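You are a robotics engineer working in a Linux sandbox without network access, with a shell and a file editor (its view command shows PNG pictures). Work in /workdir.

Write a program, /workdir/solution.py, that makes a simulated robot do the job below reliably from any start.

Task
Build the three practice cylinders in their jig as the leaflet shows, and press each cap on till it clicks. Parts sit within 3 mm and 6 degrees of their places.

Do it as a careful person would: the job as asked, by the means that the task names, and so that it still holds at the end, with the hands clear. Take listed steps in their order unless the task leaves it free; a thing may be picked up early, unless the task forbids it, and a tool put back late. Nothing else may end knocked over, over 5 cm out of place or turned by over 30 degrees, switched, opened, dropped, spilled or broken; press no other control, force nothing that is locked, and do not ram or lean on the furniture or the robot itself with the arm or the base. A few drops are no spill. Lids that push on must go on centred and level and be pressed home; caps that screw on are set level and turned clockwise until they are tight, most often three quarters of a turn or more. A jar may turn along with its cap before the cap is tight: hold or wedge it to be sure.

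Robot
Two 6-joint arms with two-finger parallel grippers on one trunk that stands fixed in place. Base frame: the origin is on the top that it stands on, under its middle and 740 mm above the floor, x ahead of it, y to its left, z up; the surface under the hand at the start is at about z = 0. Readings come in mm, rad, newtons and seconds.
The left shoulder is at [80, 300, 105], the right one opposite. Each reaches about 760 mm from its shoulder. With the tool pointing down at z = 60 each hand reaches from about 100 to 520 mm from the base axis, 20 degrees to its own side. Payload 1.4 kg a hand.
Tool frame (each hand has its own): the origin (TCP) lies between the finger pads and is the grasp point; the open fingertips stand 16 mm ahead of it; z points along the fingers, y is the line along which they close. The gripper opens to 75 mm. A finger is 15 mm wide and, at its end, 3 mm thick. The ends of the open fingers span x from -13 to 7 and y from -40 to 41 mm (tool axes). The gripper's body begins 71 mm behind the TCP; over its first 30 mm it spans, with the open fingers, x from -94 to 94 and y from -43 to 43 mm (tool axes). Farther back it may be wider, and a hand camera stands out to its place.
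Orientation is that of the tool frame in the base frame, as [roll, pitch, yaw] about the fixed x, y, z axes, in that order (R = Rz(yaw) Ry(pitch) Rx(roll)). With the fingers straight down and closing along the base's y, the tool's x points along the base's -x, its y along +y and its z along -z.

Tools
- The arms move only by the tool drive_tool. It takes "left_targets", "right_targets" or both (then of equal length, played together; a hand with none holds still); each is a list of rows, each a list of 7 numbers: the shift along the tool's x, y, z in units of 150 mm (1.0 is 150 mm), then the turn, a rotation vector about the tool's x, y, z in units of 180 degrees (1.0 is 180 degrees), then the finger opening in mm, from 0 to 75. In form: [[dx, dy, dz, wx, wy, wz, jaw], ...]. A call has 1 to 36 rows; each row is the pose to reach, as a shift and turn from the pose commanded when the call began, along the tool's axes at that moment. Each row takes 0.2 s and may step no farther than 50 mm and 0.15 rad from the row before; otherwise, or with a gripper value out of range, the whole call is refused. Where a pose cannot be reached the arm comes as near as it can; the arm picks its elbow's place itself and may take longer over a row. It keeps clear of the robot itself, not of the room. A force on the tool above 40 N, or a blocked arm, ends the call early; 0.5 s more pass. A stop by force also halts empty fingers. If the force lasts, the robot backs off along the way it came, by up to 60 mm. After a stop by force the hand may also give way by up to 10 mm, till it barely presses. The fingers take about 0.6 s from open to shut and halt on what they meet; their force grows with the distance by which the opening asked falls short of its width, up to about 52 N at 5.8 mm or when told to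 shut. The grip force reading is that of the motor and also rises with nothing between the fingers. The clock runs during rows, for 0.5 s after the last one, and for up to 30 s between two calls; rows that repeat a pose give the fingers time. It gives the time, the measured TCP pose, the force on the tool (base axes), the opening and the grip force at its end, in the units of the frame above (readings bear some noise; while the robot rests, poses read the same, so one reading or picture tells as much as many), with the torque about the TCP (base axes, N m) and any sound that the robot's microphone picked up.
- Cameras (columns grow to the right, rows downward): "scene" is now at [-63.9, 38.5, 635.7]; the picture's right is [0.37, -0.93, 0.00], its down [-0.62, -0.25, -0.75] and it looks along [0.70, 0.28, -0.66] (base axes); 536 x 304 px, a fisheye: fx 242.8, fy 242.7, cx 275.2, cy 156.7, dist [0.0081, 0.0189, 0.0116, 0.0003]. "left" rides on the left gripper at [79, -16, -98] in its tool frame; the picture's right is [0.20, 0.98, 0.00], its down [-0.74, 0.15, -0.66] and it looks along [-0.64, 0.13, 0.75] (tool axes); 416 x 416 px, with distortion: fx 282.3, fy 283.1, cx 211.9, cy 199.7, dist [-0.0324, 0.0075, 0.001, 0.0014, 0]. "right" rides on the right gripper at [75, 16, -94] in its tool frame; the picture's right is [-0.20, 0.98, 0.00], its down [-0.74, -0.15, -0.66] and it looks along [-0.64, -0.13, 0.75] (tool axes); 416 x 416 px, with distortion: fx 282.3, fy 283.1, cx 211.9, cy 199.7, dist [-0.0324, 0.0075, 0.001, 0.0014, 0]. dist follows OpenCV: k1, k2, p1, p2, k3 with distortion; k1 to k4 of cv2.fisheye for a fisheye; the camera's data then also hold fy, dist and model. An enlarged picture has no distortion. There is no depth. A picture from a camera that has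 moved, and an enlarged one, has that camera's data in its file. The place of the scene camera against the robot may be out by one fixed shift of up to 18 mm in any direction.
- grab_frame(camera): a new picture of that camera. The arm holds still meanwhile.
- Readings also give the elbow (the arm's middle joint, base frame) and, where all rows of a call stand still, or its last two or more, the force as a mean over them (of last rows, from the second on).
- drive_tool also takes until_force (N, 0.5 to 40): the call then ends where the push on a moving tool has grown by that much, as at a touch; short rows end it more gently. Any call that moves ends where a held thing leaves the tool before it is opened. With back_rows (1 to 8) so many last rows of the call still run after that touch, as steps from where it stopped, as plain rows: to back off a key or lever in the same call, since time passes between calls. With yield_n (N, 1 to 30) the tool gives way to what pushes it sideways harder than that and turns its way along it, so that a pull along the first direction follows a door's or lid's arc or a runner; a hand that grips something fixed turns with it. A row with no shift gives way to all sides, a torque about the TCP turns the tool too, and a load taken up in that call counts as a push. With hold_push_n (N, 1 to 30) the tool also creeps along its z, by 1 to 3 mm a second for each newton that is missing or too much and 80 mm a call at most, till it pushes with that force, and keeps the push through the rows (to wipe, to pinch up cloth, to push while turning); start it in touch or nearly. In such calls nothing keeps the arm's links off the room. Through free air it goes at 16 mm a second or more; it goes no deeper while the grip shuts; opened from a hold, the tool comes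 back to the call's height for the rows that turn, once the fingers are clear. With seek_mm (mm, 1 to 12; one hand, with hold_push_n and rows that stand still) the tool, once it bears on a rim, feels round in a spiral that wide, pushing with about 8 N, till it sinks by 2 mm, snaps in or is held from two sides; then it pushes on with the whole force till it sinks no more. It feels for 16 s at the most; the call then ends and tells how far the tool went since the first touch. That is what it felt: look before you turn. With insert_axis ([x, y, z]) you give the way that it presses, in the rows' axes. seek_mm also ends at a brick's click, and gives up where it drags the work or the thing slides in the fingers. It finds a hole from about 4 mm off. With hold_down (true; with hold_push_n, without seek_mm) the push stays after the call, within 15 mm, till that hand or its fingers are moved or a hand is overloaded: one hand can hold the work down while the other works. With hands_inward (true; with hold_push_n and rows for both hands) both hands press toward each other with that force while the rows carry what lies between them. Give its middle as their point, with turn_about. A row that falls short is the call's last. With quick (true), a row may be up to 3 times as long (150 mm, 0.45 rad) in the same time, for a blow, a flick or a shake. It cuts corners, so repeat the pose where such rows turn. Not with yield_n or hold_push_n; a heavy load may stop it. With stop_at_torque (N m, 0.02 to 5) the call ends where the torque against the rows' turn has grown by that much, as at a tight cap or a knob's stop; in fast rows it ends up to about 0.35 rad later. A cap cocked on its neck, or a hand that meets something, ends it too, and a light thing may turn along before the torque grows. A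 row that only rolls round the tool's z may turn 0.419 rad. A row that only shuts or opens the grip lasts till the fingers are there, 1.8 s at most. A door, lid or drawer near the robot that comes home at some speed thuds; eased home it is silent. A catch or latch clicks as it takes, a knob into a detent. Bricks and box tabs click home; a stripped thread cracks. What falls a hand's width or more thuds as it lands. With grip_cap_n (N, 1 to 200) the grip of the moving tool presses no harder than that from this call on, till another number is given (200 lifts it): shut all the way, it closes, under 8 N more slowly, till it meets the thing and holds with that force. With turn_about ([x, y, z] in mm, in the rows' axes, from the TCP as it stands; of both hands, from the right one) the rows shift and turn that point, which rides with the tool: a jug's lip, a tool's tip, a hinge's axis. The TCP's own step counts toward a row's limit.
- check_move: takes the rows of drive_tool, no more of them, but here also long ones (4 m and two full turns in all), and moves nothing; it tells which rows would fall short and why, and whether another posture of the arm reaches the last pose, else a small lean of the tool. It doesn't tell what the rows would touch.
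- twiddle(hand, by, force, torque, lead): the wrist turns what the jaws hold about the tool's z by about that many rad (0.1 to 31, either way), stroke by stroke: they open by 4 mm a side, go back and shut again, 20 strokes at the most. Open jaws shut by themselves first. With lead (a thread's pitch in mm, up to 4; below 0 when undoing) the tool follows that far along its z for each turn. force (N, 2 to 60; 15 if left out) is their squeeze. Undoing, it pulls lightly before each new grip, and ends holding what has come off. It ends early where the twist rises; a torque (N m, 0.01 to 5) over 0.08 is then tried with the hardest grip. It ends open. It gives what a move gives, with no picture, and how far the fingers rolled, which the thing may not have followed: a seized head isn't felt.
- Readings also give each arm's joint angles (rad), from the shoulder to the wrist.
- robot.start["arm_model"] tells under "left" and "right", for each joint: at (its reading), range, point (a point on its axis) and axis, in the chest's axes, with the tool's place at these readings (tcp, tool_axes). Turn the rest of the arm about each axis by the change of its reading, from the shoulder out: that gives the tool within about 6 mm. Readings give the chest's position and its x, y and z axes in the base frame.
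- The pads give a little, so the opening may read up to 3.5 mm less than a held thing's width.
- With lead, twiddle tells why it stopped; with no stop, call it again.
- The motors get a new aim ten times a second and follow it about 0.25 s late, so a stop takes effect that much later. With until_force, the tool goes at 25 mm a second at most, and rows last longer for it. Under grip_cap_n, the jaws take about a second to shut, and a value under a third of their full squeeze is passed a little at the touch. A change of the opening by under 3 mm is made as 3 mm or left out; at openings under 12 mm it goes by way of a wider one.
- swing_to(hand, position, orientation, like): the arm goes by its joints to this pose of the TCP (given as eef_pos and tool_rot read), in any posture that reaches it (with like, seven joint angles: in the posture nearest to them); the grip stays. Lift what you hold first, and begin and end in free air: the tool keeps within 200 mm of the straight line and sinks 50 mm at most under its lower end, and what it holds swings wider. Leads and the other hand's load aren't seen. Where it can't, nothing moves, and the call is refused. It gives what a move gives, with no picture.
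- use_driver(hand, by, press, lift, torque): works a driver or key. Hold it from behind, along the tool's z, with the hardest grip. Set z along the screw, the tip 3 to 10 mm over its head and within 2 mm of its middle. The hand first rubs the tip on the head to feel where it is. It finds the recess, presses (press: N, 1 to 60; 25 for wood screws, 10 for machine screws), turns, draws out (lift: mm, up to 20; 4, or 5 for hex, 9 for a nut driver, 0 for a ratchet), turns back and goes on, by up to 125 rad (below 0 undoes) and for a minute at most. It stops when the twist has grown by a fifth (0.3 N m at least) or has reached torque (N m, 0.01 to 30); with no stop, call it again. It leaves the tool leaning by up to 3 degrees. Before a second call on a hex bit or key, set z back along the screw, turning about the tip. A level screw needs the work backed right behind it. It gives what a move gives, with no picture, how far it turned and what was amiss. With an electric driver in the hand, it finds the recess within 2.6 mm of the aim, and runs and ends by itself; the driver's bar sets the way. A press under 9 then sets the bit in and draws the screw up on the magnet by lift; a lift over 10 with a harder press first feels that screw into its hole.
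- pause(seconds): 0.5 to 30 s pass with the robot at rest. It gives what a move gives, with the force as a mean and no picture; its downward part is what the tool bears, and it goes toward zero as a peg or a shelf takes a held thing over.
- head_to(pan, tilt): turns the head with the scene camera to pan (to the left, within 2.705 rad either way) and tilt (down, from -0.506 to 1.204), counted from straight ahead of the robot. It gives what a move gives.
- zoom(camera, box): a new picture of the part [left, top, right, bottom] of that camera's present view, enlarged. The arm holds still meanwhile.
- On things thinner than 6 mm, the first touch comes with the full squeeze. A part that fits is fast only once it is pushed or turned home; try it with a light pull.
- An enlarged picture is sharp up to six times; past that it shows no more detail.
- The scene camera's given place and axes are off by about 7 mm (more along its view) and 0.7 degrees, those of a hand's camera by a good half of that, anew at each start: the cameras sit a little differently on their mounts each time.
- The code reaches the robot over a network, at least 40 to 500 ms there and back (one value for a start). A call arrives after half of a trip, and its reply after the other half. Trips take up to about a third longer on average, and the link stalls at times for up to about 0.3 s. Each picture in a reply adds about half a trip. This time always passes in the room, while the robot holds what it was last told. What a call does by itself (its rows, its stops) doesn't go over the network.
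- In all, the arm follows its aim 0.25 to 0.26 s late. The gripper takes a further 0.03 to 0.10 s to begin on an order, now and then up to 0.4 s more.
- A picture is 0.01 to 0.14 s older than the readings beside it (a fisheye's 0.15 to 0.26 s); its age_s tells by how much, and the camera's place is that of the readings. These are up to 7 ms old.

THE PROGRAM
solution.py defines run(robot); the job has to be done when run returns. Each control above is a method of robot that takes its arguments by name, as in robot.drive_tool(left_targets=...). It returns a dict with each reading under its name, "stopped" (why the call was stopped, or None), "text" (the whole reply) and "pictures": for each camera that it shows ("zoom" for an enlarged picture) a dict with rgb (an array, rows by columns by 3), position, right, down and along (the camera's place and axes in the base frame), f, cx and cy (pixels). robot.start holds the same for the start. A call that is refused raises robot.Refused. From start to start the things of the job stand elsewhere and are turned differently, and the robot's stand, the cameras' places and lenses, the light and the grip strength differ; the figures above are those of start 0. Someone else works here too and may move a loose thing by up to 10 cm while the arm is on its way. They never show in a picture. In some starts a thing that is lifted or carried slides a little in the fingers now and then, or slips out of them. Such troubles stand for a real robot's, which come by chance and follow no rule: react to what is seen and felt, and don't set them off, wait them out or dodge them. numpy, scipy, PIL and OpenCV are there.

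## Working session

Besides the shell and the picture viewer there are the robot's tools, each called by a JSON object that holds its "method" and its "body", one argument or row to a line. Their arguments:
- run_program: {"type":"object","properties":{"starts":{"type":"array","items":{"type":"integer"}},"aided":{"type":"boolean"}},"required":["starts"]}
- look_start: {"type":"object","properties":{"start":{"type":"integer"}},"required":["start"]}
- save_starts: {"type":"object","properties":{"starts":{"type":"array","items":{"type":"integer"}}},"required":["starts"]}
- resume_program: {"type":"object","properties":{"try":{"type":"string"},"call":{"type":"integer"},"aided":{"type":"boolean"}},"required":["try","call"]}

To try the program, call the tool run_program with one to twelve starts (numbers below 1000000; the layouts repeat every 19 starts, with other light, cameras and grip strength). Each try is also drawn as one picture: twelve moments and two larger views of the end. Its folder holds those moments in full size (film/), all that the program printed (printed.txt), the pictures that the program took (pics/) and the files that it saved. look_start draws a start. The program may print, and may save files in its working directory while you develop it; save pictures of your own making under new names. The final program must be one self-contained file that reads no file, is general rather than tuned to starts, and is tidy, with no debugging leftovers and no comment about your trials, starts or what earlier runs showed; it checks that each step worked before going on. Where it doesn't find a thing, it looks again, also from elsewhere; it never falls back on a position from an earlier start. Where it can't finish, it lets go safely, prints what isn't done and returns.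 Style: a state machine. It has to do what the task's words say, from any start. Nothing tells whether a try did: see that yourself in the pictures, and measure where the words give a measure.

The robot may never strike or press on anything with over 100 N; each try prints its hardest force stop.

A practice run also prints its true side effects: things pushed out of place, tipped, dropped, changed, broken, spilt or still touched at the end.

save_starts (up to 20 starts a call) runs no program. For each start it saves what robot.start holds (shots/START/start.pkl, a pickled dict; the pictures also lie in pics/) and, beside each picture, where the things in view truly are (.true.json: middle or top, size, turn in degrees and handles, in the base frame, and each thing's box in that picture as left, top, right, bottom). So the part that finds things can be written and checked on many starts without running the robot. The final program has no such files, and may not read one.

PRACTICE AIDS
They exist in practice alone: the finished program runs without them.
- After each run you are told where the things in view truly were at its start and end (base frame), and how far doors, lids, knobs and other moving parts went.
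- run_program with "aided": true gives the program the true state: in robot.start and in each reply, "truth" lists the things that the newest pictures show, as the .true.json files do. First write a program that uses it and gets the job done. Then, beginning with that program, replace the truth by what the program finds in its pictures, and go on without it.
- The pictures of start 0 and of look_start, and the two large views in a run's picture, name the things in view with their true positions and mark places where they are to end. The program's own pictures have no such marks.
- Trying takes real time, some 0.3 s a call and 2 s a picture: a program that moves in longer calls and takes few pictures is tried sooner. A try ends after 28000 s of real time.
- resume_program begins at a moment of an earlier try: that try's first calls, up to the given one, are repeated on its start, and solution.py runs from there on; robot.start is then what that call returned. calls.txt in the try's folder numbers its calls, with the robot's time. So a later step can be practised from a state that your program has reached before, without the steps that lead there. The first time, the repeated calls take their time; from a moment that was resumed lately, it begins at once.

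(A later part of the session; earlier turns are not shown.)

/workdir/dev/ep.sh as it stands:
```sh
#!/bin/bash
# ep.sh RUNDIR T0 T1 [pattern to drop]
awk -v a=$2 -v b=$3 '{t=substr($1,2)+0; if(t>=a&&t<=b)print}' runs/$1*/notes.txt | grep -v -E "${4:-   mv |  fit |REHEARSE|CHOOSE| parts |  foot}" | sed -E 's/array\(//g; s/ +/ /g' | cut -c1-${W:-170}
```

```bash
cd /workdir; t=$(grep "has slipped" runs/029_start10/notes.txt | head -1 | sed 's/\[\([0-9]*\)\].*/\1/'); W=170 dev/ep.sh 029_start10 $((t-9)) $((t+22)) "  fit |merit 0.[01]" | head -30; echo; W=170 dev/ep.sh 029_start9 440 560 "  fit |merit|fallen|CHOOSE|REHEARSE|APPROACH|look_down|approach/" | tail -22
```

```text
[164] mv approach/move 1 err [ 0. -0.3 -0.4] F [-2.3 -4.7 -0.8] w 57.90 
[164] restance silver housing of the silver cylinder [230. -0.1] right [10. 59.1 10. -0.9] 0.00 cost 3.79 spot None
[164] GRASP
[164] locate look_closely #43 silver housing sup 0.95 cl 0.76 d [-0.7 -0.5 2.4] tilt [0.4 0.3] silver
[166] mv grasp/move 2 err [0.7 2.9 1.7] F [ 0.6 -1.4 1.4] w 57.90 
[166] locate look_closely #44 silver housing sup 0.94 cl 0.76 d [-1. 0.3 0.2] tilt [0.1 0.2] silver
[168] mv grasp/lower 5 err [-1. -0.8 0.5] F [-0.6 -1.5 1.7] w 57.90 
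[169] mv grasp/grip 1 err [-0.5 -0.1 -0.3] F [-1. -2.9 2.3] w 38.20 
[169] CARRY
[171] mv carry/move 4 err [ 1.8 -0.3 -2.8] F [ 0. 1.3 -1.8] w 30.60 
[171] !! carry Trouble('the silver housing has slipped')
[171] PUT_ASIDE
[171] mv lift_clear/move 1 err [ 0.2 0.4 -2.6] F [-1. -0.3 -2.6] w 0.00 stopped in row 1 (right hand): the held thing left the tool; the commanded pose is now the measure
[171] !! put_aside Trouble('the right arm stopped: stopped in row 1 (right hand): the held thing left the tool; the commanded pose is now the measured one')
[171] SEEK
[176] mv park/move 20 err [1.3 0.7 0.9] F [ 0.4 2. -1.5] w 0.00 
[180] mv look_down/move 20 err [-0.3 -0.3 -0.3] F [-1.7 3.6 -2.3] w 75.00 
[180] fallen #45 [(221, 4, 13, 0.58), (329, -75, 20, 0.25), (334, 6, 32, 0.16)]
[180] make_out #46 at [233. 0.8 13. ] [220.5 5.4 13. ] [ 0. 0. 10.] merit 0.67
[180] make_out #47 at [221.1 3.9 13. ] [220.5 5.4 13. ] [ 0. 0. 10.] merit 0.71
[180] CHOOSE
[180] ===== silver housing of the silver cylinder [220.5 5.4] right [10. 59.1 10. -0.9] 0.00 cost 3.77 spot None
[180] REHEARSE

[459] mv grasp/lower 4 err [-0.5 0.1 15.4] F [-4.8 1.4 0. ] w 28.20 stopped in row 3 (left hand): the force on the tool changed by as much as was asked; the commanded pos
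[461] mv grasp/lower 4 err [-1.9 0.9 14.3] F [-4.1 0.6 0.5] w 28.20 stopped in row 4 (left hand): the force on the tool changed by as much as was asked; the commanded pos
[462] mv grasp/lower 3 err [-1.9 1.2 14.1] F [-5.2 0.8 0.2] w 28.20 stopped in row 3 (left hand): the force on the tool changed by as much as was asked; the commanded pos
[462] !! grasp Trouble('the fingers do not get down round the large piston')
[462] SEEK
[469] ===== large piston of the red cylinder [476.5 396. ] left [ 70. -49. 50. -74.7] 0.00 cost 26.96 spot ([190., -40., 0.]), [0., 0., 1.]))
[505] again #99 [-2.6 -0.3 -2.2]
[505] parts approach #99 []
[510] restance large piston of the red cylinder [476.5 396. ] left [ 70. -49. 50. -74.7] 0.00 cost 26.97 spot ([190., -40., 0.]), [0., 0., 1.]))
[510] GRASP
[510] locate look_closely #100 large piston sup 0.80 cl 0.64 d [-0.4 0.2 4. ] tilt [ 36.9 -41.9] black
[511] mv grasp/move 2 err [0.6 0.7 3.1] F [-6.3 0.9 0.2] w 28.20 
[511] locate look_closely #101 large piston sup 0.81 cl 0.64 d [-0.2 1.7 -1.4] tilt [ 37. -42.2] black
[514] mv grasp/lower 7 err [-1.2 -1. 15.4] F [-3.8 0.8 0.9] w 28.20 stopped in row 6 (left hand): the force on the tool changed by as much as was asked; the commanded pos
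[516] mv grasp/lower 4 err [-0.2 -0.6 15. ] F [-1.4 0.2 -0.3] w 28.20 stopped in row 3 (left hand): the force on the tool changed by as much as was asked; the commanded p
[517] mv grasp/lower 3 err [-0.7 -0.5 15.3] F [-3.4 0.4 0. ] w 28.20 stopped in row 3 (left hand): the force on the tool changed by as much as was asked; the commanded po
[519] mv grasp/lower 4 err [-0.9 -1.1 13.6] F [-3.2 0.3 0.5] w 28.20 stopped in row 4 (left hand): the force on the tool changed by as much as was asked; the commanded po
[519] !! grasp Trouble('the fingers do not get down round the large piston')
[519] SEEK
[525] ===== large piston of the red cylinder [479.7 394.3] left [ 70. -49. 50. -74.7] 0.00 cost 26.96 spot ([190., -40., 0.]), [0., 0., 1.]))
[557] again #105 [-3.8 1. 3.4]
[557] parts approach #105 []
```

```bash
cd /workdir && cat build.sh && wc -l src/* && ls runs | tail -5
```

```text
#!/bin/bash
# ./build.sh [extra files]: concatenate sources (+ experiments) into solution.py
cd /workdir; cat src/[0-8]*.py "$@" > solution.py; python3 -m py_compile solution.py && wc -l solution.py
   99 src/00_head.py
  198 src/10_shapes.py
  227 src/20_vision.py
  263 src/25_find.py
  215 src/30_arm.py
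  173 src/40_plan.py
  607 src/50_job.py
 1782 total
028_start9
029_start10
029_start2
029_start7
029_start9
```

```bash
cd /workdir && cat src/00_head* src/10_shapes* src/20_vision*
```

```text
"""Builds the three practice cylinders in their jig.

The leaflet's order is kept: housings, pistons, springs, caps. The scene camera finds the jig and
the parts roughly. Every grasp and every insertion is then guided by the hand's own camera, which
fits the known outlines of the parts and of the jig to the edges in its pictures.
Lengths are in mm, angles in rad, poses are 4 x 4 matrices.
"""
import re
from collections import Counter
from contextlib import suppress
from dataclasses import dataclass
from functools import cache
from itertools import permutations, product

import cv2
import numpy as np
from scipy.spatial.transform import Rotation

UP = np.array([0.0, 0.0, 1.0])
DEG = np.pi / 180
inv = np.linalg.inv
norm = np.linalg.norm


# ---------------------------------------------------------------- geometry

def pose(rotation=np.eye(3), position=(0, 0, 0)):
    T = np.eye(4)
    T[:3, :3], T[:3, 3] = rotation, position
    return T


def shift(x=0.0, y=0.0, z=0.0):
    return pose(position=(x, y, z))


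def turn(vector):
    return Rotation.from_rotvec(vector).as_matrix()


def turn_of(rotation):
    return Rotation.from_matrix(rotation).as_rotvec()


def turn_onto(a, b):
    """The least rotation that takes the unit vector a to b."""
    axis = np.cross(a, b)
    return turn(axis / max(norm(axis), 1e-12) * np.arctan2(norm(axis), a @ b))


def carry(T, points):
    return np.asarray(points, float) @ T[:3, :3].T + T[:3, 3]


def wrap(angle):
    return (angle + np.pi) % (2 * np.pi) - np.pi


def tilt_of(T):
    return np.arccos(np.clip(T[2, 2], -1, 1))


def aimed(T, axis, place):
    """The pose T at place, turned no more than it takes to lay its z along axis."""
    return pose(turn_onto(T[:3, 2], axis) @ T[:3, :3], place)


def tool_rotation(yaw, lean):
    """Fingers down, heading along yaw, and their tips swung ahead by lean."""
    return turn(yaw * UP) @ turn([0, -lean, 0]) @ np.diag([-1.0, 1.0, -1.0])


def heading(T):
    return np.arctan2(-T[0, 1], T[1, 1])


def line(a, b, spacing):
    """Points along a straight edge, each with the edge's direction."""
    a, b = np.array(a, float), np.array(b, float)
    count = max(1, round(norm(b - a) / spacing))
    along = (np.arange(count)[:, None] + 0.5) / count
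    return np.hstack([a + along * (b - a), np.tile((b - a) / norm(b - a), (count, 1))])


def ring(radius, z, spacing, y=0.0):
    """Points along a level circle, each with the circle's direction."""
    angle = np.linspace(0, 2 * np.pi, round(2 * np.pi * radius / spacing), endpoint=False)
    c, s, zero = np.cos(angle), np.sin(angle), 0 * angle
    return np.column_stack([radius * c, y + radius * s, z + zero, -s, c, zero])


def path(corners, spacing):
    return np.vstack([line(a, b, spacing) for a, b in zip(corners, corners[1:])])


def rectangle(x0, x1, y0, y1, z, spacing):
    return path([(x0, y0, z), (x1, y0, z), (x1, y1, z), (x0, y1, z), (x0, y0, z)], spacing)


# ---------------------------------------------------------------- what the things look like

@dataclass(frozen=True)
class Round:
    """A turned part. Its frame sits in the middle of its foot, with z up its axis."""
    name: str
    colour: str
    radius: float
    height: float
    rings: tuple        # plain edges: (radius, z)
    fine_rings: tuple   # edges that only show from close by
    walls: tuple        # outer walls: (radius, z0, z1)
    solids: tuple       # tubes that fill it: (inner radius, outer radius, z0, z1)
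    grip_width: float
    grip_z: float       # the fingertips' height over its foot in a grasp

    def edges(self, eye, fine=True):
        """The edges that show from the point eye, as rows of point and direction."""
        spacing = 1.2 if fine else 2.0
        rows = [ring(r, z, spacing) for r, z in self.rings + (self.fine_rings if fine else ())]
        for r, z0, z1 in self.walls:
            spread = np.arccos(min(1.0, r / max(norm(eye[:2]), 1e-6)))
            for angle in np.arctan2(eye[1], eye[0]) + np.array([-spread, spread]):
                x, y = r * np.cos(angle), r * np.sin(angle)
                rows.append(line((x, y, z0), (x, y, z1), spacing))
        rows = np.vstack(rows)
        return rows[~self.hides(rows[:, :3], eye, -0.12)]

    def hides(self, points, eye, margin):
        """Which of the points lie behind this part, grown by margin, as seen from eye."""
        ray = eye - points
        rise = np.where(abs(ray[:, 2]) < 1e-6, 1e-6, ray[:, 2])
        a = (ray[:, :2] ** 2).sum(1) + 1e-9
        b = (ray[:, :2] * points[:, :2]).sum(1)
        c = (points[:, :2] ** 2).sum(1)
        hidden = np.zeros(len(points), bool)
        for inner, outer, z0, z1 in self.solids:
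            ends = (np.array([[z0 - margin], [z1 + margin]]) - points[:, 2]) / rise
            t0, t1 = np.sort(np.clip(ends, 0, 1), axis=0)
            t = np.array([t0, t1, np.clip(-b / a, t0, t1)])
            square = a * t * t + 2 * b * t + c
            hidden |= ((t1 > t0) & (square[2] < (outer + margin) ** 2)
                       & (square.max(0) > max(inner - margin, 0) ** 2 * (inner > 0)))
        return hidden

    def gaps(self, points):
        """How far each of the points is from this part."""
        radius, z = norm(points[:, :2], axis=1), points[:, 2]
        return np.min([np.hypot(np.maximum(radius - outer, 0), z - np.clip(z, z0, z1))
                       for _, outer, z0, z1 in self.solids], axis=0)

    def middle(self, T):
        return carry(T, self.height / 2 * UP)

    def span(self, T):
        """The heights of its lowest and its highest point in the pose T."""
        heights = [T[2, 3] + z * T[2, 2] + side * outer * np.sin(tilt_of(T))
                   for _, outer, *ends in self.solids for z, side in product(ends, (-1, 1))]
        return min(heights), max(heights)

    def rests(self):
        """The poses that it may have after a fall: upright, or on its side any way round."""
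        slope = np.arctan((self.radius - self.walls[0][0]) / (self.height - 6))
        T = pose(turn([0, np.pi / 2 + slope, 0]), (-self.height / 2, 0, self.radius + 4 * slope))
        return [np.eye(4)] + [pose(turn(angle * DEG * UP)) @ T for angle in range(0, 360, 12)]


def housing(colour, bore):
    return Round(
        f"{colour} housing", colour, 20, 26,
        rings=((19.95, 25.4), (19.95, 0.8), (17.55, 26), (bore, 20)),
        fine_rings=((19.4, 26), (16.75, 25.2), (16.75, 21), (bore + 1, 21), (bore, 3)),
        walls=((19.95, 0.8, 25.4),),
        solids=((bore, 19.95, 0.8, 20), (bore + 1, 19.95, 0.8, 21), (16.75, 19.95, 21, 25.2),
                (17.55, 19.4, 21, 26), (0, 19.2, 0, 3)),
        grip_width=40, grip_z=10)


def piston(size, colour, radius):
    return Round(
        f"{size} piston", colour, radius, 38,
        rings=((radius, 5.5), (radius, 0.8), (4.95, 36.8)),
        fine_rings=((radius - 0.5, 6), (radius, 2), (radius, 3.8), (4.95, 6), (3.75, 38)),
        walls=((4.95, 6, 36.8),),
        solids=((0, radius, 0.8, 5.5), (0, radius - 0.5, 0, 6), (0, 4.95, 6, 36.8),
                (0, 3.75, 6, 38)),
        grip_width=10, grip_z=23)


BLACK_HOUSING, RED_HOUSING = housing("black", 10.45), housing("red", 12.95)
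SILVER_HOUSING = housing("silver", 12.95)
HOUSINGS = (BLACK_HOUSING, RED_HOUSING, SILVER_HOUSING)
SMALL_PISTON, LARGE_PISTON = piston("small", "silver", 9.95), piston("large", "black", 12.45)
SPRING = Round(
    "spring", "brass", 8, 12,
    rings=((7.9, 11), (7.9, 1), (6.5, 11)), fine_rings=(), walls=((7.8, 1, 11),),
    solids=((6.5, 7.8, 1, 11),), grip_width=16, grip_z=3)
CAP = Round(
    "cap", "blue", 20.2, 13.5,
    rings=((20.15, 12.5), (20.15, 4.95), (5.55, 13.5)),
    fine_rings=((19.0, 13.5), (5.55, 1.1), (16.5, 1.0)), walls=((20.15, 4.95, 12.5),),
    solids=((5.55, 20.15, 4.95, 12.5), (5.55, 19.0, 4.95, 13.5), (5.55, 16.5, 1.0, 4.95)),
    grip_width=40, grip_z=7)


class Coil:
    """The spring's wire itself, for an exact fit from close by."""
    name = "coil"
    RADIUS, WIRE = 7.2, 0.7
    TURNS, HEIGHTS = (0, 1, 4, 5), (0.7, 1.3, 10.7, 11.3)

    def __init__(self):
        self.turns = np.linspace(0, self.TURNS[-1], 300)
        angles = 2 * np.pi * self.turns
        self.outward = np.column_stack([np.cos(angles), np.sin(angles), 0 * angles])
        heights = np.interp(self.turns, self.TURNS, self.HEIGHTS)
        self.core = self.RADIUS * self.outward + heights[:, None] * UP

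    def edges(self, eye, fine=True):
        """The wire's two flanks, where they stand against the background."""
        turns, outward, core = self.turns, self.outward, self.core
        along = np.gradient(core, axis=0)
        across = np.cross(along, core - eye)
        radial, axial = (across * outward).sum(1, keepdims=True), across[:, 2:]
        flank = self.WIRE * np.where(abs(radial) > abs(axial), outward, UP)
        points = np.vstack([core + flank, core - flank])
        rays = (points - eye) / norm(points - eye, axis=1, keepdims=True)
        miss = ((core - eye) ** 2).sum(1) - (rays @ (core - eye).T) ** 2
        elsewhere = abs(np.tile(turns, 2)[:, None] - turns) > 0.12
        clear = ~(elsewhere & (miss < 0.85 ** 2)).any(1)
        return np.hstack([points, np.vstack([along, along])])[clear]


class Jig:
    """The plate with its three pockets. Its frame sits on the table under the middle pocket,
    with x from the labels to the pockets."""
    name = "jig"
    TOP, FLOOR = 12.0, 6.0
    NEAR, FAR, END = -47.0, 33.0, 105.0
    POCKET, POCKETS = 20.75, (70.0, 0.0, -70.0)
    LABEL_X = -35.1

    def edges(self, eye, fine=True):
        spacing = 2.5 if fine else 4.0
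        near, far, end, top, x = self.NEAR, self.FAR, self.END, self.TOP, self.LABEL_X
        rows = [rectangle(near, far, -end, end, top, spacing)]
        if eye[0] < near - 10:
            rows.append(line((near, -end, 0), (near, end, 0), spacing))
        for y in self.POCKETS:
            rows.append(ring(self.POCKET, top, spacing, y))
            rows.append(rectangle(x - 7, x + 7, y - 16, y + 16, top + 0.2, spacing * 0.6))
            if fine and y >= 0:
                rows.append(rectangle(x - 5.5, x + 5.5, y - 14.5, y + 14.5, top + 0.2, spacing))
        return np.vstack(rows)

    def hides(self, points, eye, margin):
        """Which of the points lie behind the plate or in a pocket's shade, as seen from eye."""
        share = (self.TOP - points[:, 2:]) / np.maximum(eye[2] - points[:, 2:], 1e-6)
        x, y, _ = (points + share * (eye - points)).T
        plate = (x > self.NEAR - margin) & (x < self.FAR + margin) & (abs(y) < self.END + margin)
        solid = np.all([np.hypot(x, y - at) > self.POCKET - margin for at in self.POCKETS], axis=0)
        return (share[:, 0] > 0) & plate & solid

    def gaps(self, points):
        """How far each of the points is from the plate and its screw tabs."""
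        boxes = (((self.NEAR, -self.END, -20), (self.FAR, self.END, self.TOP)),
                 ((-16, -self.END - 14, -20), (2, self.END + 14, 6)))
        return np.min([norm(points - np.clip(points, *box), axis=1) for box in boxes], axis=0)


class Fingers:
    """The two fingers, in the tool's frame. Corners are given for the finger on the side of +y,
    counted from its pad."""
    TIP = ((6, 0, 16), (6, 2.7, 16), (-5.2, 0, 16), (-5.2, 2.7, 16))
    KNEE = ((7.6, 0, -13.5), (7.6, 6.9, -13.5), (-30.5, 0, -13.5), (-30.5, 6.9, -13.5))
    ROOT = ((14, 2, -71), (14, 27, -71), (-80, 2, -71), (-80, 27, -71))
    OUTLINE = ((-30.5, 0, -13.5), (-5.2, 0, 16), (6, 0, 16), (6, 2.7, 16), (7.6, 6.9, -13.5),
               (10.5, 13, -33.5))

    def __init__(self, opening):
        self.opening = opening

    def both(self, corners):
        return [(np.array(corners, float) + (0, self.opening / 2, 0)) * (1, side, 1)
                for side in (1, -1)]

    def edges(self, eye, fine=True):
        return np.vstack([path(corners, 1.0) for corners in self.both(self.OUTLINE)])

    def hulls(self):
        """Convex pieces that cover the fingers and the gripper's body."""
        body = [(x, y, z) for x in (16, -94) for y in (-90, 90) for z in (-66, -85)]
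        return self.both(self.TIP + self.KNEE) + self.both(self.KNEE + self.ROOT) + [np.array(body)]


JIG, COIL = Jig(), Coil()


# ---------------------------------------------------------------- fitting outlines to pictures

def camera_pose(picture):
    axes = np.column_stack([picture["right"], picture["down"], picture["along"]])
    return pose(Rotation.from_matrix(axes).as_matrix(), picture["position"])


class View:
    """An undistorted picture with its camera's pose; covered marks where the robot is in it."""
    BINS = 12

    def __init__(self, picture, camera):
        self.rgb = np.asarray(picture["rgb"])[..., :3].astype(np.float32)
        self.f, self.centre = picture["f"], np.array([picture["cx"], picture["cy"]])
        self.camera = camera
        self.size = np.array(self.rgb.shape[1::-1])
        self.covered = np.zeros(self.rgb.shape[:2], np.uint8)
        self.forget()

    def forget(self):
        """Frees what has been worked out from the picture."""
        self.blurs, self.responses = {}, {}

    def cover(self, hulls, margin):
        for corners in hulls:
            corners = corners[self.depth(corners) > 5]
            if len(corners) > 2:
                hull = cv2.convexHull(np.clip(self.project(corners), -2e4, 2e4).astype(np.int32))
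                cv2.fillConvexPoly(self.covered, hull, 1)
                cv2.polylines(self.covered, [hull], True, 1, 2 * margin + 1)

    def depth(self, points):
        return (points - self.camera[:3, 3]) @ self.camera[:3, 2]

    def project(self, points):
        local = (points - self.camera[:3, 3]) @ self.camera[:3, :3]
        return local[..., :2] / np.maximum(local[..., 2:], 1e-3) * self.f + self.centre

    def on_plane(self, pixels, z):
        """Where the rays through these pixels meet the level z."""
        flat = (np.asarray(pixels, float) - self.centre) / self.f
        rays = np.concatenate([flat, np.ones_like(flat[..., :1])], -1) @ self.camera[:3, :3].T
        eye = self.camera[:3, 3]
        return eye + rays * (z - eye[2]) / np.minimum(rays[..., 2:], -1e-3)

    def pixel_size(self, point):
        return max(self.depth(point), 1.0) / self.f

    def cells(self, pixels):
        """Row and column of each pixel, and whether it is in the picture and not covered."""
        whole = np.rint(np.clip(pixels, 0, self.size - 1)).astype(int)
        at = whole[..., 1], whole[..., 0]
        inside = ((pixels > 2) & (pixels < self.size - 3)).all(-1)
        return at, inside & (self.covered[at] == 0)

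    def blurred(self, sigma):
        sigma = round(sigma * 2.5) / 2.5
        if sigma not in self.blurs:
            self.blurs[sigma] = cv2.GaussianBlur(self.rgb, (0, 0), sigma)
        return self.blurs[sigma]

    def slopes(self, sigma):
        """The colours' slopes along the columns and rows, and their size in plain areas."""
        image = self.blurred(sigma)
        dx, dy = (cv2.Sobel(image, -1, *order) / 8 for order in ((1, 0), (0, 1)))
        return dx, dy, max(float(np.median(np.sqrt((dx * dx + dy * dy).sum(2)))), 0.25)

    def grain(self):
        if "grain" not in self.responses:
            self.responses["grain"] = self.slopes(0.8)[2]
        return self.responses["grain"]

    def white(self):
        """The colour of the table."""
        sample = self.rgb[::8, ::8][self.covered[::8, ::8] == 0]
        return np.median(sample[sample.min(1) >= np.median(sample.min(1))], axis=0)

    def yellow(self):
        """Where the picture is yellow, as brass and the tape on the table are."""
        red, green, blue = np.moveaxis(self.blurred(0.8) / self.white(), 2, 0)
        return (blue < 0.62 * red) & (green > 0.58 * red) & (red > 0.08)

    def response(self, slack):
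        """For each direction of an edge's normal: how plainly such an edge lies within slack
        pixels, from 0 to 255."""
        if slack not in self.responses:
            dx, dy, plain = self.slopes(1.0 + 0.2 * slack)
            angles = np.arange(self.BINS) * np.pi / self.BINS
            across = [norm(dx * np.float32(np.cos(a)) + dy * np.float32(np.sin(a)), axis=2)
                      for a in angles]
            disc = cv2.getStructuringElement(cv2.MORPH_ELLIPSE, (2 * slack + 1,) * 2)
            maps = []
            for k in range(self.BINS):
                clear = np.maximum(across[k] - 1.5 * across[k - self.BINS // 2] - 0.5 * plain, 0)
                spread = cv2.dilate(255 * clear / (clear + 3 * plain), disc)
                maps.append(cv2.GaussianBlur(spread, (0, 0), 0.3 + 0.5 * slack).astype(np.uint8))
            self.responses[slack] = np.array(maps)
        return self.responses[slack]

    def outline(self, shape, T, fine, others=()):
        """The points of the shape's edges that show here, and their normals in the picture."""
        eye = self.camera[:3, 3]
        rows = shape.edges(carry(inv(T), eye), fine)
        points, directions = carry(T, rows[:, :3]), rows[:, 3:] @ T[:3, :3].T
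        keep = np.ones(len(points), bool)
        for other, place in others:
            back = inv(place)
            keep &= ~other.hides(carry(back, points), carry(back, eye), 0.6)
        points, directions = points[keep], directions[keep]
        along = self.project(points + 0.1 * directions) - self.project(points)
        along /= np.maximum(norm(along, axis=1, keepdims=True), 1e-9)
        return points, np.column_stack([-along[:, 1], along[:, 0]])

    def share(self, shape, T, others=()):
        """How much of the shape's outline is in view."""
        shown = self.cells(self.project(self.outline(shape, T, False, others)[0]))[1]
        return shown.sum() / max(len(self.outline(shape, T, False)[0]), 1)

    def bins(self, normals):
        angles = np.arctan2(normals[:, 1], normals[:, 0])
        return np.rint(angles * self.BINS / np.pi).astype(int) % self.BINS

    def nearest_edges(self, pixels, normals, reach):
        """How far along each normal the likeliest edge lies, and its weight (0 for none)."""
        image = self.blurred(max(0.8, reach / 6))
        steps = np.arange(-np.ceil(reach) - 1, np.ceil(reach) + 1.1, 0.5)
        across = pixels[:, None] + steps[:, None] * normals[:, None]
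        sideways = (normals[:, ::-1] * (1.5, -1.5))[:, None]
        profile = sum(cv2.remap(image, (across + k * sideways).astype(np.float32), None,
                                cv2.INTER_CUBIC, borderMode=cv2.BORDER_REPLICATE)
                      for k in (-1, 0, 1)) / 3
        slope = norm(profile[:, 2:] - profile[:, :-2], axis=2)
        before, here, after, steps = slope[:, :-2], slope[:, 1:-1], slope[:, 2:], steps[2:-2]
        floor = 1.6 * self.grain()
        peaks = (here >= after) & (here > before) & (here > floor)
        merit = peaks * np.sqrt(here) * np.exp(-1.4 * (steps / reach) ** 2)
        best = np.arange(len(pixels)), merit.argmax(1)
        a, b, c = before[best], here[best], after[best]
        offset = steps[best[1]] + 0.25 * (a - c) / np.minimum(a - 2 * b + c, -1e-6)
        return offset, peaks[best] * b / (b + 2 * floor)


@dataclass
class Fit:
    """A pose from pictures. support: the share of the plain edges in view that are there."""
    T: np.ndarray
    support: float = 0.0


def match_score(view, shape, T, offsets, slack, others=()):
    """How well the shape's outline lies on edges when it is moved by each of the offsets."""
    points, normals = view.outline(shape, T, False, others)
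    at, shown = view.cells(view.project(points + offsets[:, None]))
    total = (view.response(slack)[(view.bins(normals), *at)] * shown).sum(1) / 255
    count = shown.sum(1)
    return total / (0.8 * count + 0.2 * len(points) + 1)


def search(view, shape, T, radius, heights=(0.0,), yaws=(0.0,), others=(), step=1.5, count=1):
    """The poses near T at which the outline matches best, each with its score."""
    grid = np.mgrid[-radius:radius + 1e-6:step, -radius:radius + 1e-6:step].reshape(2, -1).T
    grid = np.column_stack([grid, np.zeros(len(grid))])[norm(grid, axis=1) <= radius + step]
    sight = T[:3, 3] - view.camera[:3, 3]
    offsets = np.vstack([grid + sight * z / min(sight[2], -1.0) for z in heights])
    slack = int(np.clip(round(0.6 * step / view.pixel_size(T[:3, 3])), 1, 6))
    turned = [T @ pose(turn(yaw * UP)) for yaw in yaws]
    scores = np.array([match_score(view, shape, S, offsets, slack, others) for S in turned])
    found = []
    for _ in range(count):
        i, k = np.unravel_index(scores.argmax(), scores.shape)
        found.append((scores[i, k], shift(*offsets[k]) @ turned[i]))
        scores[:, np.tile(norm(grid - grid[k % len(grid)], axis=1) < 3 * step, len(heights))] = 0
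    return found


def fit(views, shape, T, reaches, slide, swing, others=()):
    """Pulls the outline onto the edges, looking each of the reaches far for them in turn.
    slide and swing tell how far the pose may plausibly be from T, per axis."""
    start, firmness = T, np.diag(1 / np.r_[np.ones(3) * slide, np.ones(3) * swing] ** 2)
    for reach in reaches:
        rows, misses, weights, scales = [], [], [], []
        for view in views:
            points, normals = view.outline(shape, T, reach < 1.1, others)
            shown = view.cells(view.project(points))[1]
            if shown.sum() < 5:
                continue
            points, normals = points[shown], normals[shown]
            pixels, size = view.project(points), view.pixel_size(points.mean(0))
            offset, weight = view.nearest_edges(pixels, normals, max(reach / size, 1.8))
            radial = ((pixels - view.centre) * normals).sum(1) / view.f
            push = np.column_stack([normals, -radial]) @ view.camera[:3, :3].T
            push *= (view.f / view.depth(points))[:, None]
            rows.append(np.hstack([push, np.cross(points - T[:3, 3], push)]))
            misses.append(offset)
            weights.append(weight)
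            scales.append(np.full(len(offset), max(0.35 * reach / size, 0.5)))
        if not rows:
            return Fit(T)
        J, miss, weight, scale = map(np.concatenate, (rows, misses, weights, scales))
        drift = np.r_[T[:3, 3] - start[:3, 3], turn_of(T[:3, :3] @ start[:3, :3].T)]
        step = np.zeros(6)
        for _ in range(4):
            w = weight / (1 + ((miss - J @ step) / scale) ** 2) / (3 * scale) ** 2
            normal = J.T @ (J * w[:, None]) + firmness
            step = np.linalg.solve(normal, J.T @ (w * miss) - firmness @ drift)
        T = pose(turn(step[3:]) @ T[:3, :3], T[:3, 3] + step[:3])
    gaps = np.concatenate([edge_gaps(view, shape, T, False, others) for view in views])
    return Fit(T, (gaps < 1).sum() / max(len(gaps), 1))


def closeness(view, shape, T, others):
    """How exactly all of the shape's edges, the fine ones too, are met; from 0 to 1."""
    gaps = edge_gaps(view, shape, T, True, others)
    return np.exp(-4 * gaps ** 2).sum() / max(len(gaps), 1)


def edge_gaps(view, shape, T, fine, others):
    """For each point of the outline in view: how far off the next edge is; 1 is near."""
    points, normals = view.outline(shape, T, fine, others)
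    shown = view.cells(view.project(points))[1]
    if not shown.any():
        return np.zeros(0)
    near = max(0.35 / view.pixel_size(points[shown].mean(0)), 0.9)
    offset, weight = view.nearest_edges(view.project(points[shown]), normals[shown], 2.5 * near)
    return np.where(weight > 0.4, abs(offset) / near, np.inf)
```

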